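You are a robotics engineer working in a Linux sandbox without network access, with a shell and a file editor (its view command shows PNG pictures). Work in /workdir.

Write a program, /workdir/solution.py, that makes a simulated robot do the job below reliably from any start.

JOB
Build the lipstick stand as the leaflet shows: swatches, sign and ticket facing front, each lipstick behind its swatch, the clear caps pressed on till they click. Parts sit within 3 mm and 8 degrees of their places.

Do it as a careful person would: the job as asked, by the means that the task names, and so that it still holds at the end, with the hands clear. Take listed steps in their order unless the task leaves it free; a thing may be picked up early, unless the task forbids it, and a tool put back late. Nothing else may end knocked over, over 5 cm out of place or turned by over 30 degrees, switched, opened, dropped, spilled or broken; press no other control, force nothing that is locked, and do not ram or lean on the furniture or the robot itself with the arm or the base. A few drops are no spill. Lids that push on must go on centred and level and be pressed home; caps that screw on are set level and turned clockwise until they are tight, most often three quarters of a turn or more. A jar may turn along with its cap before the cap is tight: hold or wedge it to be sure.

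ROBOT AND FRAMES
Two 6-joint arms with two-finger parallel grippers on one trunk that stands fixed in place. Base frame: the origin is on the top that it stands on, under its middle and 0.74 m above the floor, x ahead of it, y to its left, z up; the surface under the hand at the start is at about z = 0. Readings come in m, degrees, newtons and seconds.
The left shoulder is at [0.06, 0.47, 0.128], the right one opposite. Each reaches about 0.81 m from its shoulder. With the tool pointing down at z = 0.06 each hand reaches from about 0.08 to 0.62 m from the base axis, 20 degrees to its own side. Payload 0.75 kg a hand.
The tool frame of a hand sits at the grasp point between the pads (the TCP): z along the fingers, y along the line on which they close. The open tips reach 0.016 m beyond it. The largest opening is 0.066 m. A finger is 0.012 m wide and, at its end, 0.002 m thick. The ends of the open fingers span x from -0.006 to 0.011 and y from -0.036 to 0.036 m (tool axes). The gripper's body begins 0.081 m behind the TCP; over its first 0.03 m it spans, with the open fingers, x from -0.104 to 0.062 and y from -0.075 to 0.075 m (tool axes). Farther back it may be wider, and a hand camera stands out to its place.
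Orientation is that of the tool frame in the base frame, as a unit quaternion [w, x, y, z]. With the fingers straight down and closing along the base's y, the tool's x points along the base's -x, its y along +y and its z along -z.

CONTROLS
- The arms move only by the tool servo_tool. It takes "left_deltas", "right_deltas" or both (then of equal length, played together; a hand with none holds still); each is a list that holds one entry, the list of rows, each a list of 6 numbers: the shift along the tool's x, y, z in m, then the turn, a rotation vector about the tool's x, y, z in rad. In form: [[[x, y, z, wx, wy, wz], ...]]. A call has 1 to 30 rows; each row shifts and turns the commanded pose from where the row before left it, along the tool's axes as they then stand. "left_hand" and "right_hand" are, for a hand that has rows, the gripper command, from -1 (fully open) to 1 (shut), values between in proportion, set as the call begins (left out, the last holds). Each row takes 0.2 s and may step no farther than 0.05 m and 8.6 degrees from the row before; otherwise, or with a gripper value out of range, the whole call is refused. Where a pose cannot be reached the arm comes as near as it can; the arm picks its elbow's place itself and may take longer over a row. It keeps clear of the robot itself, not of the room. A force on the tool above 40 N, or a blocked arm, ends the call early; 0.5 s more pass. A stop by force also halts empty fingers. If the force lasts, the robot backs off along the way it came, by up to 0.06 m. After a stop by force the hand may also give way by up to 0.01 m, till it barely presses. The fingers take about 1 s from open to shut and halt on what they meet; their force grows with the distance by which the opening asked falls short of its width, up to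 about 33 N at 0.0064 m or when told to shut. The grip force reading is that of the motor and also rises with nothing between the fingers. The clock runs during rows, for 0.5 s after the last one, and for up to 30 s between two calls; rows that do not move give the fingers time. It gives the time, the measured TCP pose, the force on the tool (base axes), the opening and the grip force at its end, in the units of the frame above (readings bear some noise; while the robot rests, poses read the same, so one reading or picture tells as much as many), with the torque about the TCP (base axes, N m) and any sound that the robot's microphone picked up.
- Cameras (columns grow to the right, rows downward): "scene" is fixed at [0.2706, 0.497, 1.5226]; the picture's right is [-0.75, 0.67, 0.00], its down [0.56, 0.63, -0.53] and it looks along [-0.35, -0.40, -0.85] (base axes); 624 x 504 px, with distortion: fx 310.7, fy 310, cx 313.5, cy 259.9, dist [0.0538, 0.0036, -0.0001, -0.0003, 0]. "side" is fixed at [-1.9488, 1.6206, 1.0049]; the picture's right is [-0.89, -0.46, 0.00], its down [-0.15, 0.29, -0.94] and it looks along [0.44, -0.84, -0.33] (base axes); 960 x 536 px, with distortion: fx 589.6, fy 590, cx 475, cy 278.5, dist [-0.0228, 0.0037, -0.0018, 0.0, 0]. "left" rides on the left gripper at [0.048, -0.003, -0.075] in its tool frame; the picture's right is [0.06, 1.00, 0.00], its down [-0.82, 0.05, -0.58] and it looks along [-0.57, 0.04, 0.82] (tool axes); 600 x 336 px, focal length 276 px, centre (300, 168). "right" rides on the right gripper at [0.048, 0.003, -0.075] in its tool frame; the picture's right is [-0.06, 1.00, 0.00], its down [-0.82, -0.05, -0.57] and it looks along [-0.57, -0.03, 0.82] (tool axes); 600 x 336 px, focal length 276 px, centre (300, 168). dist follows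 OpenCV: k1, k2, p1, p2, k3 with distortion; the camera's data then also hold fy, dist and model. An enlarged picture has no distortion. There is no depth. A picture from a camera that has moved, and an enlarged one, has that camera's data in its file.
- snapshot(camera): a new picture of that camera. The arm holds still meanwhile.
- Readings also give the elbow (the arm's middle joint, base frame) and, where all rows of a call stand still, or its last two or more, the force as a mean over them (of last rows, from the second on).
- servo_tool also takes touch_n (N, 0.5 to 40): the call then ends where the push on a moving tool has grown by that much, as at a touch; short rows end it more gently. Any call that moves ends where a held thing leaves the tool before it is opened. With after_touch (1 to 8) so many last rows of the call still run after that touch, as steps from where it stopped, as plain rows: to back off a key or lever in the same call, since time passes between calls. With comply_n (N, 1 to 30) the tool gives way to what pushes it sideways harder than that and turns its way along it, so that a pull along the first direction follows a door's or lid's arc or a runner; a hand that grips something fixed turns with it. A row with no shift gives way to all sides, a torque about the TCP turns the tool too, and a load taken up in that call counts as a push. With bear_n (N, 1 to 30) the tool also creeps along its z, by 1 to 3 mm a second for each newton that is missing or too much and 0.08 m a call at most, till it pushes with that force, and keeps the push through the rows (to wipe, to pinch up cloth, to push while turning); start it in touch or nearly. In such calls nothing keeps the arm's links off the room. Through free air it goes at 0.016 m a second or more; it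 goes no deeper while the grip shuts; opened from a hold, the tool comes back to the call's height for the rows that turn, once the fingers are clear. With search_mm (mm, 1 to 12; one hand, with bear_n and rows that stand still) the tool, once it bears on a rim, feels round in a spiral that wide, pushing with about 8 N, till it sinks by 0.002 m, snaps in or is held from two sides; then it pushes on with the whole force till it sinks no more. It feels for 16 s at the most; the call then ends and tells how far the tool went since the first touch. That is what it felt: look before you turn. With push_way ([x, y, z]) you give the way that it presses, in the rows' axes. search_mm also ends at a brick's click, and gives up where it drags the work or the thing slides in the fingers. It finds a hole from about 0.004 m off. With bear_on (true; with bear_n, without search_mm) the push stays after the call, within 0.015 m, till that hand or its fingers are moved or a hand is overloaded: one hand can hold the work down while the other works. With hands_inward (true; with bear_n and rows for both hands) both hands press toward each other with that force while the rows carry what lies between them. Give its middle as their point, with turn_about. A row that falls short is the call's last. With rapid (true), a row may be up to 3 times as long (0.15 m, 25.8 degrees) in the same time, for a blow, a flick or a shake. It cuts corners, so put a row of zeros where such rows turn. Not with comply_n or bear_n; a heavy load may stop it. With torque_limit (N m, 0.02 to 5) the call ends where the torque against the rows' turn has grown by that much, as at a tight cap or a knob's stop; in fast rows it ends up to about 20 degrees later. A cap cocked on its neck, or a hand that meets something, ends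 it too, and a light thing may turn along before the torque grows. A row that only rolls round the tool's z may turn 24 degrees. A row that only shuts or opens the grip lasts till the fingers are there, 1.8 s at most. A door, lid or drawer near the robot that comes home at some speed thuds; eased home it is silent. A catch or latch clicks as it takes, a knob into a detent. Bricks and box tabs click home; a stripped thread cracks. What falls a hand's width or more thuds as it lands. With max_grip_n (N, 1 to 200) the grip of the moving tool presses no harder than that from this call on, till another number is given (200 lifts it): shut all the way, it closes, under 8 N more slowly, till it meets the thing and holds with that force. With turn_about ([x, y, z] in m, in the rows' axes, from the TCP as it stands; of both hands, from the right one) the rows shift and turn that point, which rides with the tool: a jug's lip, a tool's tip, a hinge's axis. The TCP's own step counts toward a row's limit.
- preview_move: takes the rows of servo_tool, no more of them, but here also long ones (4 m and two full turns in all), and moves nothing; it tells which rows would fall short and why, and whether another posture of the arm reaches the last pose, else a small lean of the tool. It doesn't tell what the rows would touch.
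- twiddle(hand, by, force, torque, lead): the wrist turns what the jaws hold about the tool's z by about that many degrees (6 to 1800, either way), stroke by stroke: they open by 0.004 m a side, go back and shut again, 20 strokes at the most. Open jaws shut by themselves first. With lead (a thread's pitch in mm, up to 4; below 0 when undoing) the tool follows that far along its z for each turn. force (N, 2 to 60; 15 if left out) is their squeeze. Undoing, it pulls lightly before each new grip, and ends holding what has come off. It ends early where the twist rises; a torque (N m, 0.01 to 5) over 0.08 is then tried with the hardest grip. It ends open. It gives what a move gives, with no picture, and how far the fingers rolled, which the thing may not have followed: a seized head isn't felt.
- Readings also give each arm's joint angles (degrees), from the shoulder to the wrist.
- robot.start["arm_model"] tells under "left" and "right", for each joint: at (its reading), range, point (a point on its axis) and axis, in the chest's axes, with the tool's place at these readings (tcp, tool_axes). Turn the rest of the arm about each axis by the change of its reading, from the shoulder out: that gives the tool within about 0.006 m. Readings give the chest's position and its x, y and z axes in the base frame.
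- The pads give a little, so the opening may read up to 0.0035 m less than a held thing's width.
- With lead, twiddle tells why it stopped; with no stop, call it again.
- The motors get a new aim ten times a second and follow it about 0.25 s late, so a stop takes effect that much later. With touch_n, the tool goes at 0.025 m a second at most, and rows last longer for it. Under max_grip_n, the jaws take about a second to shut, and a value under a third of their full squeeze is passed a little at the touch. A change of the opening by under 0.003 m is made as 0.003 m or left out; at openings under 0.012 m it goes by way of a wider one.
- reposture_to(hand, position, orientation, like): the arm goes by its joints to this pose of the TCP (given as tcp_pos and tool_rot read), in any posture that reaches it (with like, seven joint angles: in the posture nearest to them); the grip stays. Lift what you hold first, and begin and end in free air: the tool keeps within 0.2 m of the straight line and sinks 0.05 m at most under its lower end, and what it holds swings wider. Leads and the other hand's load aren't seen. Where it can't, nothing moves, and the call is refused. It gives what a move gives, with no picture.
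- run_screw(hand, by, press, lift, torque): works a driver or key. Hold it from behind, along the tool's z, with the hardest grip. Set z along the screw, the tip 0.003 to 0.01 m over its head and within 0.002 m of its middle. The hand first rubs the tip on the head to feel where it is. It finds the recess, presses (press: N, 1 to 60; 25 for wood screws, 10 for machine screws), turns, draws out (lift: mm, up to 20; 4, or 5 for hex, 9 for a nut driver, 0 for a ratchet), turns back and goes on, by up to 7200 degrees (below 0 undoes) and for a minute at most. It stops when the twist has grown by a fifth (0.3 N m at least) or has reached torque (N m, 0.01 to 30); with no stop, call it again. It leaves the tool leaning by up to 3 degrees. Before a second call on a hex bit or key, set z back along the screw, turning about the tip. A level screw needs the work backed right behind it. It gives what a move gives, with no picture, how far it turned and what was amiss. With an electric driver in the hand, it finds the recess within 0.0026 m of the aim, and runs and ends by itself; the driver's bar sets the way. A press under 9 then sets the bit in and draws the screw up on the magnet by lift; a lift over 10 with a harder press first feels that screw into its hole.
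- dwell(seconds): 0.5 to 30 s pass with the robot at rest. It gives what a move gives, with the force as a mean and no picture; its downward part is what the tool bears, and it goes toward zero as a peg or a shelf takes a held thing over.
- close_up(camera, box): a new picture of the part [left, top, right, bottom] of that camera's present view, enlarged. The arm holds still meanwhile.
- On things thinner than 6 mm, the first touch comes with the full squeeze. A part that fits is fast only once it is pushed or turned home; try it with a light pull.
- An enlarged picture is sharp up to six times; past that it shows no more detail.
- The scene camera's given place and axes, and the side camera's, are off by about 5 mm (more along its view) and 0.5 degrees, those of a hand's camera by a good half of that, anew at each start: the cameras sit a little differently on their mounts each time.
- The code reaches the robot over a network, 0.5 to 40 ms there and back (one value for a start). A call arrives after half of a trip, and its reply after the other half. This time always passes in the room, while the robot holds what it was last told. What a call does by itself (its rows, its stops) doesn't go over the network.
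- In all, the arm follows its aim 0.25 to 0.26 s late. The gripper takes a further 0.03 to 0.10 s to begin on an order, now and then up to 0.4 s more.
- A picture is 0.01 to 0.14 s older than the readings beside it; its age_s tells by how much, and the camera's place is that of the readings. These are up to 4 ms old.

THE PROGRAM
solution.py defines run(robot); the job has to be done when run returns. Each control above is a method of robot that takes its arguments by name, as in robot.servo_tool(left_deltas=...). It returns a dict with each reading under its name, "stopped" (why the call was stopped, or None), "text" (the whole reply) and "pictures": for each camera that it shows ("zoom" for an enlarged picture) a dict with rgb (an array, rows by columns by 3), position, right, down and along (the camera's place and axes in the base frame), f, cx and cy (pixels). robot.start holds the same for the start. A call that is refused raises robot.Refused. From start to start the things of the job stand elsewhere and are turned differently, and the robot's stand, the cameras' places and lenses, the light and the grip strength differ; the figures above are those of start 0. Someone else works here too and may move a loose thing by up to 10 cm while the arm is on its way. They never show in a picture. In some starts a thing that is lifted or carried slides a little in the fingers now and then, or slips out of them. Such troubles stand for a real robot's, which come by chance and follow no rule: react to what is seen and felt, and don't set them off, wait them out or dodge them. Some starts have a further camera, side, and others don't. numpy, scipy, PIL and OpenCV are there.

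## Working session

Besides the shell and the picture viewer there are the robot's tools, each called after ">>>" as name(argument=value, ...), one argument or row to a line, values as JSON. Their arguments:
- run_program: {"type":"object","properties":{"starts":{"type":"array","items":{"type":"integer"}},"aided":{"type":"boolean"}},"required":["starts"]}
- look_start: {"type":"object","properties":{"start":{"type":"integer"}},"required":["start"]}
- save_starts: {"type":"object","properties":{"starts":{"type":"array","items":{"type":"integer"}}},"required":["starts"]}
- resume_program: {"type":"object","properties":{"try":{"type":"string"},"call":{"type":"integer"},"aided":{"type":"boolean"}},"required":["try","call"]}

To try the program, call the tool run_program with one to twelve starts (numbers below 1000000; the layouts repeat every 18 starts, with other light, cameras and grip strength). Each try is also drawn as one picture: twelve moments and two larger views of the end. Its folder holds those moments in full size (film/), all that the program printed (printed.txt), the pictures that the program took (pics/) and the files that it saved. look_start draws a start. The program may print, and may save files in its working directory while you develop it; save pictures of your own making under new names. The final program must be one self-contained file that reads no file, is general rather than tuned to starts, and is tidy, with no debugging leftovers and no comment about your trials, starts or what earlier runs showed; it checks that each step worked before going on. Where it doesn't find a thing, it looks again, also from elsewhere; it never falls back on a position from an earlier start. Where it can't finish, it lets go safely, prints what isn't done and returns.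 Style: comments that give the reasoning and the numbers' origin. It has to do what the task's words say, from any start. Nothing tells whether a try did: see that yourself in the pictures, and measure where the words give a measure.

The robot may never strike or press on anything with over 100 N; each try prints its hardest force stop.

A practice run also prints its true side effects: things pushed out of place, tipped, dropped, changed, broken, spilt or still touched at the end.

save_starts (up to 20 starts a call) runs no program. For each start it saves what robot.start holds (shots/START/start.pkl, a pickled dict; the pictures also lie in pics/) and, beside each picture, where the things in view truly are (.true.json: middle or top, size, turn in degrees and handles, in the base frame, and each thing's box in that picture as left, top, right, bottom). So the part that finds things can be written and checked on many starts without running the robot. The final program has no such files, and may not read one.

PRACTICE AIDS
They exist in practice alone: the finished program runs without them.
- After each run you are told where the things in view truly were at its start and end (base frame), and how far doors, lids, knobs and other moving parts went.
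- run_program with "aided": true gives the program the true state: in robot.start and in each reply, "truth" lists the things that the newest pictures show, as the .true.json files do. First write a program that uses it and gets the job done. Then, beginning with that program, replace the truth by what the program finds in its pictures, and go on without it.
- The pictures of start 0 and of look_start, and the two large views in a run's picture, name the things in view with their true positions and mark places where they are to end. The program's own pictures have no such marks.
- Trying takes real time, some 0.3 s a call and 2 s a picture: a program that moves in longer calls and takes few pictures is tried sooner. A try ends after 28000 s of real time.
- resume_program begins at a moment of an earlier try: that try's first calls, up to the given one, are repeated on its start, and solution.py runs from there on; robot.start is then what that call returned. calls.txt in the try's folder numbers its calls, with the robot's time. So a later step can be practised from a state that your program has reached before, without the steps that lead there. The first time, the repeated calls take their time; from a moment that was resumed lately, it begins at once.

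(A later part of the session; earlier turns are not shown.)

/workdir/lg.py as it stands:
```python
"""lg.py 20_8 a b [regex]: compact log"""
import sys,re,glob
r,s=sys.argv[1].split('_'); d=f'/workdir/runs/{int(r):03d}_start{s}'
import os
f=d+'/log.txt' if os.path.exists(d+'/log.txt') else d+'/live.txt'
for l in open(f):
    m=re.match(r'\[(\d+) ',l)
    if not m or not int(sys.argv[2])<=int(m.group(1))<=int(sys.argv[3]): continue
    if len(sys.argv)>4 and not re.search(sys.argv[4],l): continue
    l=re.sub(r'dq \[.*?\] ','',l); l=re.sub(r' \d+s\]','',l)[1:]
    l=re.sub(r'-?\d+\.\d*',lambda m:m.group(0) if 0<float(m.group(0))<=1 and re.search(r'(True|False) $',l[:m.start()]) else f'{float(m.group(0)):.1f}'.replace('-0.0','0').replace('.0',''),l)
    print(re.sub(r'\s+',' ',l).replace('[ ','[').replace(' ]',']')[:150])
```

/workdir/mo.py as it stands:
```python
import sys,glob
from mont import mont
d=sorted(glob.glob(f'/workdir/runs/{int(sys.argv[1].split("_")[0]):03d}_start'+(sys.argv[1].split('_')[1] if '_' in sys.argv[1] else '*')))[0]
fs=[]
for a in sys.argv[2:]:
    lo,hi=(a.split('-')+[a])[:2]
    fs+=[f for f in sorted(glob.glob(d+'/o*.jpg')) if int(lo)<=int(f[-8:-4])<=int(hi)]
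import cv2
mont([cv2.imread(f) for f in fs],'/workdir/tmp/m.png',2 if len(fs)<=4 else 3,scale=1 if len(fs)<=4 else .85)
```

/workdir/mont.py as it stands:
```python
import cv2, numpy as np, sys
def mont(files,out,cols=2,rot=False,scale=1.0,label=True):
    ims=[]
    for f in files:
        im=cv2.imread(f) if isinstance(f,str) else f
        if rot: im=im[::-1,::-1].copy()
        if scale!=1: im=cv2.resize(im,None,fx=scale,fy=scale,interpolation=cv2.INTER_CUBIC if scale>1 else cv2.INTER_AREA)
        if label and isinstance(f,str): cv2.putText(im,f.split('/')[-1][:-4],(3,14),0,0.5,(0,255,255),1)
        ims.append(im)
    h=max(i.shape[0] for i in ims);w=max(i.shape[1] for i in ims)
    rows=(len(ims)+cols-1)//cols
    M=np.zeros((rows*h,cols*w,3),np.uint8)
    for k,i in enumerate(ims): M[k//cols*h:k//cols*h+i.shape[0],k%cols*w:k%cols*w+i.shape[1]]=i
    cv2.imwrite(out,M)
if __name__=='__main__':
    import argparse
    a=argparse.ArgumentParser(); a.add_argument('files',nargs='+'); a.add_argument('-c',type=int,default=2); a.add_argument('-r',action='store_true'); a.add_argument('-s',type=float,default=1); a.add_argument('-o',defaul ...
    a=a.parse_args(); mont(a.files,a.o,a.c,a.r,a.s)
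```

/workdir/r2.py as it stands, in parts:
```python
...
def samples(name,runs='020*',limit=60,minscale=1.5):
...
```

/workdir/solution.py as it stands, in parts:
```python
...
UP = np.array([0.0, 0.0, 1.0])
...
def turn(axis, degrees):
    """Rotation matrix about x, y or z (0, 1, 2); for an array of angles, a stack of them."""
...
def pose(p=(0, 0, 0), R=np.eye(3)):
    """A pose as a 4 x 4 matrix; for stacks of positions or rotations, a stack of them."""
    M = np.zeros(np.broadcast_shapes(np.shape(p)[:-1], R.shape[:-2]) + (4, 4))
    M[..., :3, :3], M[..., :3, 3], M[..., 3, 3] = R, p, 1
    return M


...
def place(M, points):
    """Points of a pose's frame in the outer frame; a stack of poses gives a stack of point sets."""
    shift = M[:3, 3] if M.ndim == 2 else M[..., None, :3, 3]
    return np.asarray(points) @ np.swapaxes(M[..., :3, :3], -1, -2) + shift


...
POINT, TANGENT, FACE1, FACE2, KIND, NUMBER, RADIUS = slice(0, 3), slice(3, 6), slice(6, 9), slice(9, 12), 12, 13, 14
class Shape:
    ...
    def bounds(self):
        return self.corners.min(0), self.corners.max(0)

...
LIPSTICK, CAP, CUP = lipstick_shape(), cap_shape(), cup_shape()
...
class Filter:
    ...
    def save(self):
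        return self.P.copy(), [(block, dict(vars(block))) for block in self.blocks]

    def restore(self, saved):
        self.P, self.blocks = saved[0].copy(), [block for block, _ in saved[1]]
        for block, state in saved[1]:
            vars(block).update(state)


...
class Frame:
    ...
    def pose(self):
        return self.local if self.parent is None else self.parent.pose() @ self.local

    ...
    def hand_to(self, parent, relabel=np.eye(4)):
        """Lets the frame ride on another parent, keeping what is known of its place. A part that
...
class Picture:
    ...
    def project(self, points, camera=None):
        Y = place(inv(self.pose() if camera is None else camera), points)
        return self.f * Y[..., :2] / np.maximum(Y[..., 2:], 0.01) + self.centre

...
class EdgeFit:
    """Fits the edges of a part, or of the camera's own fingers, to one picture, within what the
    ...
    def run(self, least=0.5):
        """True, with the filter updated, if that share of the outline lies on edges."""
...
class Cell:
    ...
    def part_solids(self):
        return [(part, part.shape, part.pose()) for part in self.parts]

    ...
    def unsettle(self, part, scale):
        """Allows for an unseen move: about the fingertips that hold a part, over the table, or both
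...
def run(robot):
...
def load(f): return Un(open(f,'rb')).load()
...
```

>>> run_program(
  starts=[39,57,75,44,45,46,47,48,49,50],
  aided=true,
)

```text
start 39: the program ran to its end; ended at 2664 s after 1925 calls; force stops 0; side effects: lip cap4 is still touched; picture: runs/036_start39/film.png
truly, at the start (base frame, m): lipstick stand plinth middle [0.312, 0.002, 0.011], turned -93.0 degrees; stepped side panel middle [0.341, 0.26, 0.066], turned -90.0 degrees; stepped side panel middle [0.341, 0.2, 0.066], turned -90.0 degrees; pale swatch bar middle [0.331, -0.303, 0.008], turned -96.0 degrees; dark swatch bar middle [0.42, -0.267, 0.008], turned -104.0 degrees; header sign middle [0.453, 0.28, 0.047], turned -90.0 degrees; price ticket middle [0.336, 0.34, 0.028], turned -90.0 degrees; white swab cup middle [0.102, 0.098, 0.021], turned -81.0 degrees; grey swab cup middle [0.187, 0.217, 0.021], turned -96.0 degrees; beige lipstick middle [0.156, -0.282, 0.034], turned -55.0 degrees; pink lipstick middle [0.178, -0.1, 0.034], turned -101.0 degrees; orange lipstick middle [0.208, -0.443, 0.034], turned -109.0 degrees; red lipstick middle [0.279, -0.168, 0.034], turned -125.0 degrees; purple lipstick middle [0.252, -0.284, 0.034], turned -87.0 degrees; brown lipstick middle [0.17, -0.194, 0.034], turned -97.0 degrees; lipstick cap middle [0.341, -0.167, 0.022], turned -126.0 degrees
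truly, at the end (base frame, m): lipstick stand plinth middle [0.313, 0.002, 0.011], turned -93.0 degrees; stepped side panel middle [0.342, 0.086, 0.07], turned -93.0 degrees; stepped side panel middle [0.334, -0.084, 0.07], turned -93.0 degrees; pale swatch bar middle [0.305, 0.003, 0.046], turned -93.0 degrees; dark swatch bar middle [0.347, 0.001, 0.086], turned -93.0 degrees; header sign middle [0.38, -0.002, 0.145], turned -93.0 degrees; price ticket middle [0.336, 0.34, 0.028], turned -90.0 degrees; white swab cup middle [0.102, 0.098, 0.021], turned -81.0 degrees; grey swab cup middle [0.187, 0.217, 0.021], turned -96.0 degrees; beige lipstick middle [0.307, 0.051, 0.076], turned -178.0 degrees; pink lipstick middle [0.305, 0.004, 0.076], turned -46.0 degrees; orange lipstick middle [0.303, -0.044, 0.076], turned 109.0 degrees; red lipstick middle [0.349, 0.048, 0.116], turned 156.0 degrees; purple lipstick middle [0.347, 0.002, 0.116], turned 167.0 degrees; brown lipstick middle [0.344, -0.046, 0.116], turned 110.0 degrees; lipstick cap middle [0.349, 0.048, 0.136], turned 155.0 degrees
[58] LYING cap [ 183.39 -358.59]
Setback at the cap of the front middle lipstick: the right arm fell short.
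Setback at the cap of the front right lipstick: the cap doesn't go into its place.
Setback at the cap of the front right lipstick: the cap doesn't go into its place.
Setback at the cap of the front right lipstick: the cap doesn't go into its place.
Setback at the cap of the front right lipstick: the cap doesn't go into its place.
Setback at the cap of the front right lipstick: the cap doesn't go into its place.
Setback at the cap of the front right lipstick: the cap doesn't go into its place.
Setback at the cap of the front right lipstick: the cap doesn't go into its place.
Setback at the cap of the front right lipstick: the cap doesn't go into its place.
", line 2213, in persist
    raise trouble
  File "solution.py", line 2209, in persist
    return action(seat) if seat else action()
           ~~~~~~^^^^^^
  File "solution.py", line 2175, in fill
    self.put(arm, seat)
    ~~~~~~~~^^^^^^^^^^^
  File "solution.py", line 2056, in put
    raise Stuck(f"the {part.name} doesn't go into its place")
<run_path>.Stuck: the cap doesn't go into its place

0+H 1+H 2+H 3+H 4+++H 5+H 6+H 7+H 8-+H 9+H 10x-+H 11++H(16) 12+-+H(12) 13++H(12) 14++H(16) 15!xxxx+--+H(16) 16M---h---h---h---h!---h---h---h---h!---h---h---h---h!---h---h---h---h!---h---h---h---h!---h---h---h---h!---h---h---h---h!---h---h---h---h 408MB cpu 269
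calls 1925 pics 232 4456s

start 57: the program ran to its end; ended at 2997 s after 2061 calls; force stops 0; side effects: lip cap4 is still touched; picture: runs/036_start57/film.png
truly, at the start (base frame, m): lipstick stand plinth middle [0.312, 0.002, 0.011], turned -93.0 degrees; stepped side panel middle [0.341, 0.26, 0.066], turned -90.0 degrees; stepped side panel middle [0.341, 0.2, 0.066], turned -90.0 degrees; pale swatch bar middle [0.331, -0.303, 0.008], turned -96.0 degrees; dark swatch bar middle [0.42, -0.267, 0.008], turned -104.0 degrees; header sign middle [0.453, 0.28, 0.047], turned -90.0 degrees; price ticket middle [0.336, 0.34, 0.028], turned -90.0 degrees; white swab cup middle [0.102, 0.098, 0.021], turned -81.0 degrees; grey swab cup middle [0.187, 0.217, 0.021], turned -96.0 degrees; beige lipstick middle [0.156, -0.282, 0.034], turned -55.0 degrees; pink lipstick middle [0.178, -0.1, 0.034], turned -101.0 degrees; orange lipstick middle [0.208, -0.442, 0.034], turned -109.0 degrees; red lipstick middle [0.279, -0.167, 0.034], turned -125.0 degrees; purple lipstick middle [0.253, -0.284, 0.034], turned -87.0 degrees; brown lipstick middle [0.17, -0.194, 0.034], turned -97.0 degrees; lipstick cap middle [0.342, -0.167, 0.022], turned -126.0 degrees
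truly, at the end (base frame, m): lipstick stand plinth middle [0.313, 0.002, 0.011], turned -93.0 degrees; stepped side panel middle [0.342, 0.086, 0.07], turned -93.0 degrees; stepped side panel middle [0.334, -0.084, 0.07], turned -93.0 degrees; pale swatch bar middle [0.305, 0.003, 0.046], turned -93.0 degrees; dark swatch bar middle [0.346, 0.001, 0.086], turned -93.0 degrees; header sign middle [0.379, -0.001, 0.145], turned -93.0 degrees; price ticket middle [0.336, 0.34, 0.028], turned -90.0 degrees; white swab cup middle [0.102, 0.098, 0.021], turned -81.0 degrees; grey swab cup middle [0.187, 0.217, 0.021], turned -96.0 degrees; beige lipstick middle [0.307, 0.05, 0.076], turned -177.0 degrees; pink lipstick middle [0.304, 0.003, 0.076], turned -43.0 degrees; orange lipstick middle [0.303, -0.044, 0.076], turned 100.0 degrees; red lipstick middle [0.348, 0.047, 0.116], turned 157.0 degrees; purple lipstick middle [0.347, 0.001, 0.116], turned 152.0 degrees; brown lipstick middle [0.344, -0.046, 0.116], turned 111.0 degrees; lipstick cap middle [0.348, 0.047, 0.136], turned 154.0 degrees
Setback at the cap of the front middle lipstick: the cap isn't where it was.
[764] LYING cap [ 190.8  -355.75]
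Setback at the cap of the front right lipstick: the cap doesn't go into its place.
Setback at the cap of the front right lipstick: the cap doesn't go into its place.
Setback at the cap of the front right lipstick: the cap doesn't go into its place.
Setback at the cap of the front right lipstick: the cap doesn't go into its place.
Setback at the cap of the front right lipstick: the cap doesn't go into its place.
Setback at the cap of the front right lipstick: the cap doesn't go into its place.
Setback at the cap of the front right lipstick: the cap doesn't go into its place.
Setback at the cap of the front right lipstick: the cap doesn't go into its place.
", line 2213, in persist
    raise trouble
  File "solution.py", line 2209, in persist
    return action(seat) if seat else action()
           ~~~~~~^^^^^^
  File "solution.py", line 2175, in fill
    self.put(arm, seat)
    ~~~~~~~~^^^^^^^^^^^
  File "solution.py", line 2056, in put
    raise Stuck(f"the {part.name} doesn't go into its place")
<run_path>.Stuck: the cap doesn't go into its place

0+H 1+H 2+H 3+h-+H 4+-+--+H 5+H 6+H 7+H 8+H 9+H 10xxxxx+H 11++H(20) 12++H(16) 13++H(20) 14+--+H(16) 15!xxxxxxx++H(12) 16M---h---h---h---h!---h---h---h---h!---h---h---h---h!---h---h---h---h!---h---h---h---h!---h---h---h---h!---h---h---h---h!---h---h---h---h 404MB cpu 293
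calls 2061 pics 262 4944s

start 75: the program ran to its end; ended at 2724 s after 1841 calls; force stops 0; side effects: lip cap4 is still touched; picture: runs/036_start75/film.png
truly, at the start (base frame, m): lipstick stand plinth middle [0.312, 0.002, 0.011], turned -93.0 degrees; stepped side panel middle [0.341, 0.26, 0.066], turned -90.0 degrees; stepped side panel middle [0.341, 0.2, 0.066], turned -90.0 degrees; pale swatch bar middle [0.331, -0.303, 0.008], turned -96.0 degrees; dark swatch bar middle [0.42, -0.267, 0.008], turned -104.0 degrees; header sign middle [0.453, 0.28, 0.047], turned -90.0 degrees; price ticket middle [0.336, 0.34, 0.028], turned -90.0 degrees; white swab cup middle [0.102, 0.098, 0.021], turned -81.0 degrees; grey swab cup middle [0.187, 0.217, 0.021], turned -96.0 degrees; beige lipstick middle [0.156, -0.282, 0.034], turned -55.0 degrees; pink lipstick middle [0.178, -0.1, 0.034], turned -101.0 degrees; orange lipstick middle [0.208, -0.443, 0.034], turned -109.0 degrees; red lipstick middle [0.279, -0.168, 0.034], turned -125.0 degrees; purple lipstick middle [0.252, -0.284, 0.034], turned -87.0 degrees; brown lipstick middle [0.17, -0.194, 0.034], turned -97.0 degrees; lipstick cap middle [0.341, -0.167, 0.022], turned -126.0 degrees
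truly, at the end (base frame, m): lipstick stand plinth middle [0.312, 0.002, 0.011], turned -93.0 degrees; stepped side panel middle [0.342, 0.086, 0.07], turned -93.0 degrees; stepped side panel middle [0.333, -0.084, 0.07], turned -93.0 degrees; pale swatch bar middle [0.305, 0.003, 0.046], turned -93.0 degrees; dark swatch bar middle [0.346, 0.001, 0.086], turned -93.0 degrees; header sign middle [0.379, -0.002, 0.145], turned -93.0 degrees; price ticket middle [0.336, 0.34, 0.028], turned -90.0 degrees; white swab cup middle [0.102, 0.098, 0.021], turned -81.0 degrees; grey swab cup middle [0.187, 0.217, 0.021], turned -96.0 degrees; beige lipstick middle [0.307, 0.05, 0.076], turned -178.0 degrees; pink lipstick middle [0.305, 0.003, 0.076], turned -44.0 degrees; orange lipstick middle [0.303, -0.043, 0.076], turned 102.0 degrees; red lipstick middle [0.348, 0.048, 0.116], turned 158.0 degrees; purple lipstick middle [0.346, 0.001, 0.116], turned -178.0 degrees; brown lipstick middle [0.343, -0.046, 0.116], turned 127.0 degrees; lipstick cap middle [0.348, 0.048, 0.136], turned 156.0 degrees
[69] LYING cap [ 190.33 -356.88]
Setback at the cap of the front middle lipstick: the right arm fell short.
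Setback at the cap of the front right lipstick: the cap doesn't go into its place.
Setback at the cap of the front right lipstick: the cap doesn't go into its place.
Setback at the cap of the front right lipstick: the cap doesn't go into its place.
Setback at the cap of the front right lipstick: the cap doesn't go into its place.
Setback at the cap of the front right lipstick: the cap doesn't go into its place.
Setback at the cap of the front right lipstick: the cap doesn't go into its place.
Setback at the cap of the front right lipstick: the cap doesn't go into its place.
Setback at the cap of the front right lipstick: the cap doesn't go into its place.
", line 2213, in persist
    raise trouble
  File "solution.py", line 2209, in persist
    return action(seat) if seat else action()
           ~~~~~~^^^^^^
  File "solution.py", line 2175, in fill
    self.put(arm, seat)
    ~~~~~~~~^^^^^^^^^^^
  File "solution.py", line 2056, in put
    raise Stuck(f"the {part.name} doesn't go into its place")
<run_path>.Stuck: the cap doesn't go into its place

0+H 1+H 2+H 3+H 4+++H 5+H 6+H 7+H 8+H 9+H 10xxxxx+H 11++H(16) 12++H(12) 13++H(12) 14++H(20) 15!xxx++H(20) 16M---h---h---h---h!---h---h---h---h!---h---h---h---h!---h---h---h---h!---h---h---h---h!---h---h---h---h!---h---h---h---h!---h---h---h---h 432MB cpu 308
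calls 1841 pics 241 4472s

start 44: the program ran to its end; ended at 1432 s after 850 calls; force stops 0; side effects: none; picture: runs/036_start44/film.png
truly, at the start (base frame, m): lipstick stand plinth middle [0.262, 0.023, 0.011], turned -61.0 degrees; stepped side panel middle [0.341, 0.26, 0.066], turned -90.0 degrees; stepped side panel middle [0.341, 0.2, 0.066], turned -90.0 degrees; pale swatch bar middle [0.327, -0.259, 0.008], turned -88.0 degrees; dark swatch bar middle [0.409, -0.234, 0.008], turned -97.0 degrees; header sign middle [0.453, 0.28, 0.047], turned -90.0 degrees; price ticket middle [0.336, 0.34, 0.028], turned -90.0 degrees; white swab cup middle [0.208, 0.228, 0.021], turned -93.0 degrees; grey swab cup middle [0.14, 0.221, 0.021], turned -119.0 degrees; beige lipstick middle [0.159, -0.282, 0.034], turned -108.0 degrees; pink lipstick middle [0.259, -0.145, 0.034], turned -88.0 degrees; orange lipstick middle [0.158, -0.362, 0.034], turned -72.0 degrees; red lipstick middle [0.272, -0.192, 0.034], turned -97.0 degrees; purple lipstick middle [0.259, -0.284, 0.034], turned -75.0 degrees; brown lipstick middle [0.154, -0.211, 0.034], turned -123.0 degrees; lipstick cap middle [0.098, -0.016, 0.022], turned -95.0 degrees
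truly, at the end (base frame, m): lipstick stand plinth middle [0.262, 0.023, 0.011], turned -61.0 degrees; stepped side panel middle [0.243, 0.11, 0.07], turned -61.0 degrees; stepped side panel middle [0.326, -0.038, 0.07], turned -61.0 degrees; pale swatch bar middle [0.255, 0.02, 0.046], turned -61.0 degrees; dark swatch bar middle [0.291, 0.039, 0.086], turned -61.0 degrees; header sign middle [0.321, 0.056, 0.145], turned -61.0 degrees; price ticket middle [0.204, -0.009, 0.032], turned -61.0 degrees; white swab cup middle [0.175, 0.06, 0.035], turned 56.0 degrees; grey swab cup middle [0.248, -0.07, 0.035], turned 46.0 degrees; beige lipstick middle [0.232, 0.061, 0.076], turned 131.0 degrees; pink lipstick middle [0.254, 0.02, 0.076], turned -29.0 degrees; orange lipstick middle [0.278, -0.021, 0.076], turned 18.0 degrees; red lipstick middle [0.269, 0.08, 0.116], turned -143.0 degrees; purple lipstick middle [0.291, 0.039, 0.116], turned 28.0 degrees; brown lipstick middle [0.313, -0.002, 0.116], turned -44.0 degrees; lipstick cap middle [0.269, 0.08, 0.136], turned 54.0 degrees
0+H 1+H 2+H 3+H 4+++H 5+H 6+H 7+H 8--+H 9+H 10xxxx+H 11++H(20) 12++H(20) 13++H(20) 14++H(12) 15+---h+-+H(16) 16+--+H(16) 17+H 18+H 19+H 307MB cpu 175
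calls 850 pics 152 2222s

start 45: the program ran to its end; ended at 1409 s after 862 calls; force stops 0; side effects: none; picture: runs/036_start45/film.png
truly, at the start (base frame, m): lipstick stand plinth middle [0.327, -0.046, 0.011], turned -90.0 degrees; stepped side panel middle [0.341, 0.21, 0.066], turned -90.0 degrees; stepped side panel middle [0.341, 0.15, 0.066], turned -90.0 degrees; pale swatch bar middle [0.33, -0.353, 0.008], turned -96.0 degrees; dark swatch bar middle [0.42, -0.344, 0.008], turned -89.0 degrees; header sign middle [0.453, 0.23, 0.047], turned -90.0 degrees; price ticket middle [0.336, 0.29, 0.028], turned -90.0 degrees; white swab cup middle [0.182, 0.099, 0.021], turned -86.0 degrees; grey swab cup middle [0.093, 0.115, 0.021], turned -113.0 degrees; beige lipstick middle [0.165, -0.248, 0.034], turned -66.0 degrees; pink lipstick middle [0.192, -0.053, 0.034], turned -90.0 degrees; orange lipstick middle [0.296, -0.49, 0.034], turned -93.0 degrees; red lipstick middle [0.306, -0.184, 0.034], turned -92.0 degrees; purple lipstick middle [0.259, -0.402, 0.034], turned -101.0 degrees; brown lipstick middle [0.249, -0.188, 0.034], turned -99.0 degrees; lipstick cap middle [0.255, -0.322, 0.022], turned -81.0 degrees
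truly, at the end (base frame, m): lipstick stand plinth middle [0.327, -0.046, 0.011], turned -90.0 degrees; stepped side panel middle [0.352, -0.131, 0.07], turned -90.0 degrees; stepped side panel middle [0.353, 0.039, 0.07], turned -90.0 degrees; pale swatch bar middle [0.319, -0.046, 0.046], turned -90.0 degrees; dark swatch bar middle [0.361, -0.045, 0.086], turned -90.0 degrees; header sign middle [0.394, -0.045, 0.145], turned -90.0 degrees; price ticket middle [0.261, -0.045, 0.032], turned -90.0 degrees; white swab cup middle [0.269, 0.029, 0.035], turned -117.0 degrees; grey swab cup middle [0.269, -0.12, 0.035], turned 81.0 degrees; beige lipstick middle [0.319, 0.001, 0.076], turned 144.0 degrees; pink lipstick middle [0.318, -0.047, 0.076], turned -30.0 degrees; orange lipstick middle [0.319, -0.093, 0.076], turned -3.0 degrees; red lipstick middle [0.361, 0.002, 0.116], turned -168.0 degrees; purple lipstick middle [0.361, -0.045, 0.116], turned 124.0 degrees; brown lipstick middle [0.361, -0.092, 0.116], turned 127.0 degrees; lipstick cap middle [0.361, 0.002, 0.136], turned 131.0 degrees
0+H 1+H 2+H 3+H 4+-+---h+++H 5+H 6---h+H 7+H 8+H 9-+H 10+H 11+---h+-+H(12) 12+-+H(16) 13++H(12) 14++H(16) 15++H(8) 16++H(16) 17+H 18+H 19+H 299MB cpu 170
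calls 862 pics 155 2223s

start 46: the program ran to its end; ended at 1302 s after 799 calls; force stops 0; side effects: none; picture: runs/036_start46/film.png
truly, at the start (base frame, m): lipstick stand plinth middle [0.286, -0.02, 0.011], turned -76.0 degrees; stepped side panel middle [0.341, 0.21, 0.066], turned -90.0 degrees; stepped side panel middle [0.341, 0.15, 0.066], turned -90.0 degrees; pale swatch bar middle [0.344, -0.302, 0.008], turned -86.0 degrees; dark swatch bar middle [0.43, -0.325, 0.008], turned -80.0 degrees; header sign middle [0.453, 0.23, 0.047], turned -90.0 degrees; price ticket middle [0.336, 0.29, 0.028], turned -90.0 degrees; white swab cup middle [0.107, 0.019, 0.021], turned -98.0 degrees; grey swab cup middle [0.163, 0.194, 0.021], turned -53.0 degrees; beige lipstick middle [0.17, -0.23, 0.034], turned -111.0 degrees; pink lipstick middle [0.278, -0.176, 0.034], turned -78.0 degrees; orange lipstick middle [0.294, -0.471, 0.034], turned -57.0 degrees; red lipstick middle [0.271, -0.229, 0.034], turned -73.0 degrees; purple lipstick middle [0.252, -0.332, 0.034], turned -99.0 degrees; brown lipstick middle [0.255, -0.289, 0.034], turned -95.0 degrees; lipstick cap middle [0.123, -0.093, 0.022], turned -63.0 degrees
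truly, at the end (base frame, m): lipstick stand plinth middle [0.286, -0.02, 0.011], turned -76.0 degrees; stepped side panel middle [0.29, 0.069, 0.07], turned -76.0 degrees; stepped side panel middle [0.33, -0.096, 0.07], turned -76.0 degrees; pale swatch bar middle [0.278, -0.021, 0.046], turned -76.0 degrees; dark swatch bar middle [0.318, -0.011, 0.086], turned -76.0 degrees; header sign middle [0.351, -0.004, 0.145], turned -76.0 degrees; price ticket middle [0.221, -0.035, 0.032], turned -76.0 degrees; white swab cup middle [0.211, 0.04, 0.035], turned 171.0 degrees; grey swab cup middle [0.247, -0.107, 0.035], turned 81.0 degrees; beige lipstick middle [0.267, 0.025, 0.076], turned -50.0 degrees; pink lipstick middle [0.278, -0.02, 0.076], turned -32.0 degrees; orange lipstick middle [0.289, -0.067, 0.076], turned 48.0 degrees; red lipstick middle [0.307, 0.035, 0.116], turned -165.0 degrees; purple lipstick middle [0.318, -0.011, 0.116], turned -176.0 degrees; brown lipstick middle [0.33, -0.056, 0.116], turned -172.0 degrees; lipstick cap middle [0.318, -0.011, 0.136], turned 176.0 degrees
0+H 1+H 2+H 3+H 4+++H 5+H 6+H 7+H 8+H 9-+H 10+H 11+-+H(12) 12++H(16) 13+--+H(16) 14+-+H(20) 15++H(12) 16xxxxx++H(20) 17+H 18+H 19+H 302MB cpu 160
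calls 799 pics 145 1998s

start 47: the program ran to its end; ended at 1502 s after 929 calls; force stops 0; side effects: none; picture: runs/036_start47/film.png
truly, at the start (base frame, m): lipstick stand plinth middle [0.305, -0.012, 0.011], turned -95.0 degrees; stepped side panel middle [0.341, 0.21, 0.066], turned -90.0 degrees; stepped side panel middle [0.341, 0.15, 0.066], turned -90.0 degrees; pale swatch bar middle [0.339, -0.345, 0.008], turned -104.0 degrees; dark swatch bar middle [0.429, -0.364, 0.008], turned -94.0 degrees; header sign middle [0.453, 0.23, 0.047], turned -90.0 degrees; price ticket middle [0.336, 0.29, 0.028], turned -90.0 degrees; white swab cup middle [0.138, 0.133, 0.021], turned -85.0 degrees; grey swab cup middle [0.133, 0.239, 0.021], turned -101.0 degrees; beige lipstick middle [0.143, -0.265, 0.034], turned -67.0 degrees; pink lipstick middle [0.333, -0.208, 0.034], turned -99.0 degrees; orange lipstick middle [0.252, -0.443, 0.034], turned -99.0 degrees; red lipstick middle [0.275, -0.194, 0.034], turned -118.0 degrees; purple lipstick middle [0.169, -0.376, 0.034], turned -72.0 degrees; brown lipstick middle [0.27, -0.293, 0.034], turned -92.0 degrees; lipstick cap middle [0.183, -0.16, 0.022], turned -113.0 degrees
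truly, at the end (base frame, m): lipstick stand plinth middle [0.305, -0.012, 0.011], turned -95.0 degrees; stepped side panel middle [0.322, -0.099, 0.07], turned -95.0 degrees; stepped side panel middle [0.338, 0.07, 0.07], turned -95.0 degrees; pale swatch bar middle [0.297, -0.011, 0.046], turned -95.0 degrees; dark swatch bar middle [0.339, -0.015, 0.086], turned -95.0 degrees; header sign middle [0.372, -0.019, 0.145], turned -95.0 degrees; price ticket middle [0.239, -0.006, 0.032], turned -95.0 degrees; white swab cup middle [0.254, 0.068, 0.035], turned 46.0 degrees; grey swab cup middle [0.241, -0.082, 0.035], turned 30.0 degrees; beige lipstick middle [0.302, 0.035, 0.076], turned 138.0 degrees; pink lipstick middle [0.297, -0.011, 0.076], turned 136.0 degrees; orange lipstick middle [0.293, -0.057, 0.076], turned 136.0 degrees; red lipstick middle [0.344, 0.032, 0.116], turned -48.0 degrees; purple lipstick middle [0.338, -0.014, 0.116], turned 42.0 degrees; brown lipstick middle [0.335, -0.061, 0.116], turned 141.0 degrees; lipstick cap middle [0.344, 0.032, 0.136], turned -89.0 degrees
0+H 1+H 2+H 3+H 4++---h+++h+++H 5+H 6x+H 7+H 8+H 9+H 10+H 11++H(12) 12+-+H(12) 13++H(16) 14++H(12) 15++H(24)S 16xx++H(20) 17--+H 18+H 19+H 305MB cpu 202
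calls 929 pics 159 2377s

start 48: the program ran to its end; ended at 1566 s after 962 calls; force stops 0; side effects: none; picture: runs/036_start48/film.png
truly, at the start (base frame, m): lipstick stand plinth middle [0.291, -0.026, 0.011], turned -106.0 degrees; stepped side panel middle [0.341, 0.21, 0.066], turned -90.0 degrees; stepped side panel middle [0.341, 0.15, 0.066], turned -90.0 degrees; pale swatch bar middle [0.351, -0.336, 0.008], turned -104.0 degrees; dark swatch bar middle [0.44, -0.311, 0.008], turned -87.0 degrees; header sign middle [0.453, 0.23, 0.047], turned -90.0 degrees; price ticket middle [0.336, 0.29, 0.028], turned -90.0 degrees; white swab cup middle [0.103, 0.08, 0.021], turned -62.0 degrees; grey swab cup middle [0.226, 0.145, 0.021], turned -75.0 degrees; beige lipstick middle [0.279, -0.344, 0.034], turned -81.0 degrees; pink lipstick middle [0.331, -0.19, 0.034], turned -68.0 degrees; orange lipstick middle [0.28, -0.497, 0.034], turned -101.0 degrees; red lipstick middle [0.277, -0.217, 0.034], turned -99.0 degrees; purple lipstick middle [0.269, -0.419, 0.034], turned -105.0 degrees; brown lipstick middle [0.168, -0.245, 0.034], turned -76.0 degrees; lipstick cap middle [0.193, -0.191, 0.022], turned -81.0 degrees
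truly, at the end (base frame, m): lipstick stand plinth middle [0.291, -0.026, 0.011], turned -106.0 degrees; stepped side panel middle [0.291, -0.114, 0.07], turned -106.0 degrees; stepped side panel middle [0.339, 0.049, 0.07], turned -106.0 degrees; pale swatch bar middle [0.283, -0.023, 0.046], turned -106.0 degrees; dark swatch bar middle [0.323, -0.034, 0.086], turned -106.0 degrees; header sign middle [0.355, -0.045, 0.145], turned -106.0 degrees; price ticket middle [0.227, -0.008, 0.032], turned -106.0 degrees; white swab cup middle [0.256, 0.061, 0.035], turned 71.0 degrees; grey swab cup middle [0.214, -0.083, 0.035], turned -136.0 degrees; beige lipstick middle [0.296, 0.023, 0.076], turned -8.0 degrees; pink lipstick middle [0.283, -0.022, 0.076], turned -172.0 degrees; orange lipstick middle [0.269, -0.068, 0.076], turned 17.0 degrees; red lipstick middle [0.336, 0.01, 0.116], turned -40.0 degrees; purple lipstick middle [0.323, -0.034, 0.116], turned 121.0 degrees; brown lipstick middle [0.31, -0.079, 0.116], turned -32.0 degrees; lipstick cap middle [0.336, 0.01, 0.136], turned -52.0 degrees
0-+H 1+H 2+H 3+H 4+-+---h+-+-+H 5+H 6+H 7+H 8+H 9+H 10-+H 11++H(8) 12+-+H(12) 13++H(16) 14++H(8) 15++H(12) 16+-+H(16) 17--+H 18+H 19+H 361MB cpu 330
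calls 962 pics 160 2590s

start 49: the program ran to its end; ended at 1457 s after 866 calls; force stops 0; side effects: none; picture: runs/036_start49/film.png
truly, at the start (base frame, m): lipstick stand plinth middle [0.247, -0.031, 0.011], turned -109.0 degrees; stepped side panel middle [0.341, 0.21, 0.066], turned -90.0 degrees; stepped side panel middle [0.341, 0.15, 0.066], turned -90.0 degrees; pale swatch bar middle [0.364, -0.344, 0.008], turned -86.0 degrees; dark swatch bar middle [0.437, -0.213, 0.008], turned -87.0 degrees; header sign middle [0.453, 0.23, 0.047], turned -90.0 degrees; price ticket middle [0.336, 0.29, 0.028], turned -90.0 degrees; white swab cup middle [0.203, 0.165, 0.021], turned -98.0 degrees; grey swab cup middle [0.258, 0.278, 0.021], turned -123.0 degrees; beige lipstick middle [0.164, -0.238, 0.034], turned -84.0 degrees; pink lipstick middle [0.304, -0.194, 0.034], turned -92.0 degrees; orange lipstick middle [0.157, -0.374, 0.034], turned -100.0 degrees; red lipstick middle [0.148, -0.191, 0.034], turned -88.0 degrees; purple lipstick middle [0.25, -0.397, 0.034], turned -85.0 degrees; brown lipstick middle [0.255, -0.343, 0.034], turned -85.0 degrees; lipstick cap middle [0.258, -0.251, 0.022], turned -103.0 degrees
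truly, at the end (base frame, m): lipstick stand plinth middle [0.247, -0.031, 0.011], turned -109.0 degrees; stepped side panel middle [0.244, -0.119, 0.07], turned -109.0 degrees; stepped side panel middle [0.299, 0.042, 0.07], turned -109.0 degrees; pale swatch bar middle [0.24, -0.027, 0.046], turned -109.0 degrees; dark swatch bar middle [0.28, -0.041, 0.086], turned -109.0 degrees; header sign middle [0.311, -0.053, 0.145], turned -109.0 degrees; price ticket middle [0.185, -0.01, 0.032], turned -109.0 degrees; white swab cup middle [0.217, 0.058, 0.035], turned 2.0 degrees; grey swab cup middle [0.169, -0.084, 0.035], turned -171.0 degrees; beige lipstick middle [0.256, 0.018, 0.076], turned 136.0 degrees; pink lipstick middle [0.241, -0.027, 0.076], turned 160.0 degrees; orange lipstick middle [0.225, -0.071, 0.076], turned -13.0 degrees; red lipstick middle [0.295, 0.003, 0.116], turned -61.0 degrees; purple lipstick middle [0.28, -0.04, 0.116], turned 120.0 degrees; brown lipstick middle [0.265, -0.085, 0.116], turned 121.0 degrees; lipstick cap middle [0.28, -0.04, 0.136], turned 132.0 degrees
Setback at the dark bar: the bar isn't where it was.
0-+H 1+H 2+H 3!+H 4++-+h+++H 5+H 6+H 7+H 8-+H 9+H 10xxxxx-+H 11++H(12) 12++H(20) 13++H(16) 14+-+H(12) 15++H(16) 16++H(20) 17+H 18+H 19+H 307MB cpu 199
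calls 866 pics 159 2261s

start 50: the program ran to its end; ended at 1546 s after 930 calls; force stops 0; side effects: none; picture: runs/036_start50/film.png
truly, at the start (base frame, m): lipstick stand plinth middle [0.322, 0.029, 0.011], turned -87.0 degrees; stepped side panel middle [0.341, 0.26, 0.066], turned -90.0 degrees; stepped side panel middle [0.341, 0.2, 0.066], turned -90.0 degrees; pale swatch bar middle [0.347, -0.226, 0.008], turned -98.0 degrees; dark swatch bar middle [0.428, -0.205, 0.008], turned -91.0 degrees; header sign middle [0.453, 0.28, 0.047], turned -90.0 degrees; price ticket middle [0.336, 0.34, 0.028], turned -90.0 degrees; white swab cup middle [0.136, 0.076, 0.021], turned -92.0 degrees; grey swab cup middle [0.182, 0.245, 0.021], turned -62.0 degrees; beige lipstick middle [0.282, -0.29, 0.034], turned -83.0 degrees; pink lipstick middle [0.148, -0.119, 0.034], turned -53.0 degrees; orange lipstick middle [0.392, -0.426, 0.034], turned -72.0 degrees; red lipstick middle [0.269, -0.145, 0.034], turned -122.0 degrees; purple lipstick middle [0.143, -0.349, 0.034], turned -97.0 degrees; lipstick stand leaflet middle [0.604, -0.31, 0.133], turned -86.0 degrees
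truly, at the end (base frame, m): lipstick stand plinth middle [0.322, 0.029, 0.011], turned -87.0 degrees; stepped side panel middle [0.343, 0.115, 0.07], turned -87.0 degrees; stepped side panel middle [0.352, -0.054, 0.07], turned -87.0 degrees; pale swatch bar middle [0.314, 0.029, 0.046], turned -87.0 degrees; dark swatch bar middle [0.356, 0.032, 0.086], turned -87.0 degrees; header sign middle [0.389, 0.032, 0.145], turned -87.0 degrees; price ticket middle [0.256, 0.026, 0.032], turned -87.0 degrees; white swab cup middle [0.26, 0.101, 0.035], turned 62.0 degrees; grey swab cup middle [0.268, -0.049, 0.035], turned -119.0 degrees; beige lipstick middle [0.312, 0.076, 0.076], turned -6.0 degrees; pink lipstick middle [0.314, 0.029, 0.076], turned 9.0 degrees; orange lipstick middle [0.317, -0.018, 0.076], turned 20.0 degrees; red lipstick middle [0.354, 0.078, 0.116], turned -59.0 degrees; purple lipstick middle [0.356, 0.032, 0.116], turned 13.0 degrees; brown lipstick middle [0.358, -0.015, 0.116], turned -35.0 degrees; lipstick cap middle [0.354, 0.078, 0.136], turned -25.0 degrees
0+H 1+H 2+H 3+H 4+++H 5+H 6x+H 7+H 8+H 9+H 10-+H 11++H(12) 12+-+H(12) 13++H(16) 14++H(16) 15++H(16) 16++H(16) 17---h+H 18+H 19+H 345MB cpu 240
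calls 930 pics 171 2367s
```

```bash
cd /workdir; grep -n "read cap\|LYING\|MOVE_ASIDE\|moved \|choose cap" runs/036_start39/log.txt | cut -c1-170 | tail -16;  n=$(grep "STEP 16" runs/036_start39/log.txt | sed 's/^\[\([0-9]*\).*/\1/'); python lg.py 36_39 $n $((n+40)) "track|PECK|seat err|grip" | cut -c1-140 | head -30
```

```text
99:[58 156s] LYING cap [ 183.39 -358.59]
577:[464 787s] read cap [-0.26 -0.21 -0.2 ] -1->-1
578:[464 787s] read cap [-0.34 -0.3  -0.29] 1->1
579:[464 787s] read cap [-0.26 -0.23 -0.22] 0->0
580:[464 787s] read cap [-0.26 -0.23 -0.21] -0->-0
581:[464 787s] read cap [-0.3  -0.25 -0.24] -1->-1
582:[464 787s] read cap [-0.24 -0.2  -0.17] -54->-54
583:[465 787s] choose cap [ 345.94 -169.      0.04] right toolz [ 0.5   0.   -0.87] toolx [-0.87  0.   -0.5 ] w=21 spin 120 t=2.4
629:[505 844s] choose cap [ 226.79 -221.64    0.03] right toolz [ 0.34  0.   -0.94] toolx [-0.94  0.   -0.34] w=21 spin 150 t=1.7
678:[556 905s] choose cap [ 223.53 -173.02    0.05] right toolz [ 0.34  0.   -0.94] toolx [-0.94  0.   -0.34] w=21 spin 150 t=1.3
721:[599 963s] choose cap [ 211.97 -309.15    0.02] right toolz [ 0.34  0.   -0.94] toolx [-0.94  0.   -0.34] w=21 spin 150 t=1.2
764:[642 1018s] choose cap [  98.35 -326.87   -0.01] right toolz [ 0.5   0.   -0.87] toolx [-0.87  0.   -0.5 ] w=21 spin 180 t=0.9
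780:[657 1038s] choose cap [  98.94 -326.51   -0.02] right toolz [ 0.5   0.   -0.87] toolx [-0.87  0.   -0.5 ] w=21 spin 30 t=1.6
839:[722 1113s] MOVE_ASIDE cap
857:[742 1160s] moved True [ 363.89 -381.14   10.5 ] [-0.18  0.98  0.  ] t=53
858:[743 1160s] choose cap [ 363.89 -381.14   10.5 ] right toolz [ 0.64  0.   -0.77] toolx [-0.77  0.   -0.64] w=21 spin 180 t=0.5
722 track right f=691 lipstick True 1.00 n=58 z=1.3 [-0.6 0.6 0.3 -0.1 -0.1 0.1] 
722 track right f=691 cap True 0.90 n=96 z=0.3 [0 0.1 -0.2 -0.3 0 0] 
722 seat error cap 1 -1.7 0.4 
725 grip right 39 -> 38.6 0 
728 track right f=676 cap True 0.88 n=146 z=0.9 [-0.1 -0.5 0.7 0.2 0.2 0] 
730 track right f=617 cap True 0.91 n=146 z=0.7 [0 0.1 0 0 0.2 0] 
734 grip right 0 -> 19.5 32.5 
737 track right f=480 cap True 0.98 n=109 z=1 [-0.8 -0.1 0.1 -0.2 1 0] 
741 grip right 30.5 -> 30.4 0 
744 grip right 39 -> 39.3 0 
747 track right f=546 cap True 0.82 n=146 z=1 [0.1 0.5 1.4 -0.5 -0.1 0] 
749 track right f=597 cap True 0.84 n=148 z=0.7 [0.3 0.1 0 0.1 -0.1 0] 
```

```bash
cd /workdir && python - <<'E'
import cv2,glob
from mont import mont
fs=[f'runs/036_start39/pics/'+x for x in []]
import os
print(sorted(os.listdir('runs/036_start39/pics'))[300:306])
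E
python mo.py 36_39 728-760; python lg.py 36_39 749 775 "track|PECK|seat err|grip|peck" | cut -c1-140 | head -20
```

```text
['266_zoom.json', '266_zoom.png', '270_right.json', '270_right.png', '297_left.json', '297_left.png']
749 track right f=597 cap True 0.84 n=148 z=0.7 [0.3 0.1 0 0.1 -0.1 0] 
763 grip right 0 -> 19.7 33 
767 track right f=462 lipstick True 0.94 n=16 z=0.6 [0 -0.4 0 0 0 -0.1] 
767 track right f=462 cap True 0.82 n=119 z=2.4 [0.4 -2.8 -0.6 -1.1 -0.2 -0.1] 
769 track left f=666 lipstick True 0.97 n=36 z=0.4 [0.2 -0.1 0.2 0 0 0] 
769 track left f=666 cap True 0.85 n=106 z=1.4 [-0.8 0 0.5 0 0.2 0.2] 
774 peck right 3 mm [0.4 0.1 3.3] F [-1.8, -5.1, 4.8] w=19.7 
775 peck right 3 mm [1 1.2 5.9] F [-1.8, -5.7, 7.6] w=19.7 
```

View /workdir/tmp/m.png

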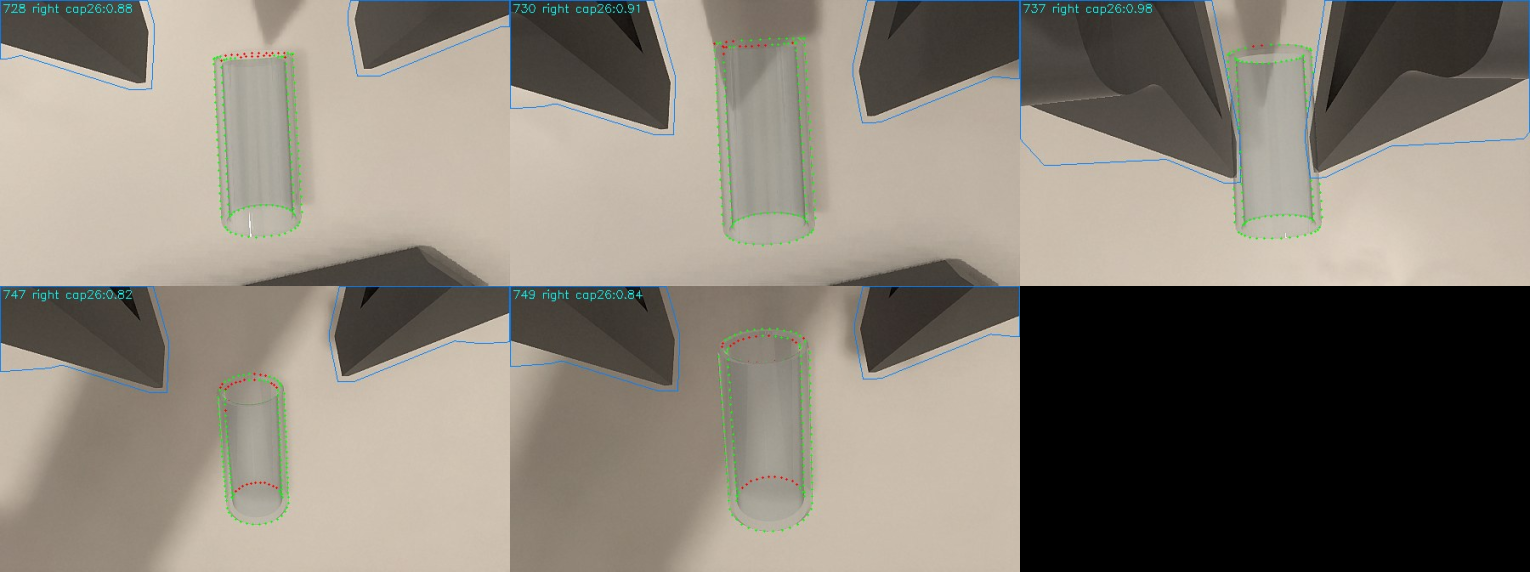

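```bash
cd /workdir && cat > t.py <<'E'
from solution import *
import glob
from mont import mont
FLIP=pose(CAP.bounds[1] * UP, turn(0, 180))
ims=[]
def both(f,pick):
    c,pic=load(f); cap=pick(c); before=c.filter.save(); out=[]
    for rel in (pose(),FLIP):
        c.filter.restore(before); cap.hand_to(cap.parent,rel); c.unsettle(cap,.5)
        fit=EdgeFit(pic,cap,c.part_solids()); ok=fit.run(.3)
        if not fit.seen: return None
        ring=fit.samples[:,RADIUS]==0
        out.append((fit.support,fit.agrees[ring&fit.outline].mean(),fit.agrees[ring].mean()))
    u=pic.project(place(cap.pose(),CAP.corners)); lo=np.maximum(u.min(0)-15,0).astype(int); hi=(u.max(0)+15).astype(int)
    im=pic.rgb[lo[1]:hi[1],lo[0]:hi[0],::-1][::-1,::-1]; im=np.clip((im-im.mean())*3+128,0,255).astype('u1')
    s=400/max(im.shape[:2]); im=cv2.resize(im,None,fx=s,fy=s,interpolation=cv2.INTER_CUBIC); im=np.pad(im,((0,401-im.shape[0]),(0,max(0,250-im.shape[1])),(0,0)))[:,:250]
    return np.array(out),im
for s,ns in ((39,(728,730,737,747,749,767,769)),):
    for n in ns:
        o,im=both(f'runs/036_start{s}/p{n:04d}.pkl',lambda c:c.tried_grips[-1][0]); print(s,n,o[0],o[1]); ims.append(im)
for f in sorted(glob.glob('runs/036_start39/p05[0-9][0-9].pkl'))[1:9]:
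    r=both(f,lambda c:c.tried_grips[-1][0])
    if r: print(f[-9:],r[0][0],r[0][1]); ims.append(r[1])
cv2.imwrite('tmp/m.png',np.vstack([np.hstack(ims[:7]),np.hstack(ims[7:14])]))
E
python t.py
```

```text
39 728 [0.88 0.73 0.77] [0.95 0.88 0.9 ]
39 730 [0.91 0.81 0.81] [0.96 0.91 0.91]
39 737 [0.98 0.97 0.97] [0.95 0.95 0.95]
39 747 [0.82 0.61 0.67] [0.84 0.66 0.71]
39 749 [0.84 0.65 0.69] [0.85 0.67 0.73]
39 767 [0.82 0.81 0.76] [0.81 0.79 0.78]
39 769 [0.85 0.66 0.7 ] [0.84 0.64 0.68]
p0508.pkl [1.  1.  0.9] [1.   1.   0.97]
p0510.pkl [0.99 0.98 0.89] [1.   1.   0.95]
p0518.pkl [0.92 0.97 0.93] [0.92 0.98 0.94]
p0520.pkl [0.98 1.   1.  ] [1. 1. 1.]
p0555.pkl [1. 1. 1.] [1.   1.   0.96]
p0559.pkl [1.   1.   0.91] [0.99 0.98 0.96]
p0562.pkl [0.97 0.94 0.86] [0.98 0.95 0.91]
p0571.pkl [0.99 0.98 0.97] [0.99 0.98 0.95]
```

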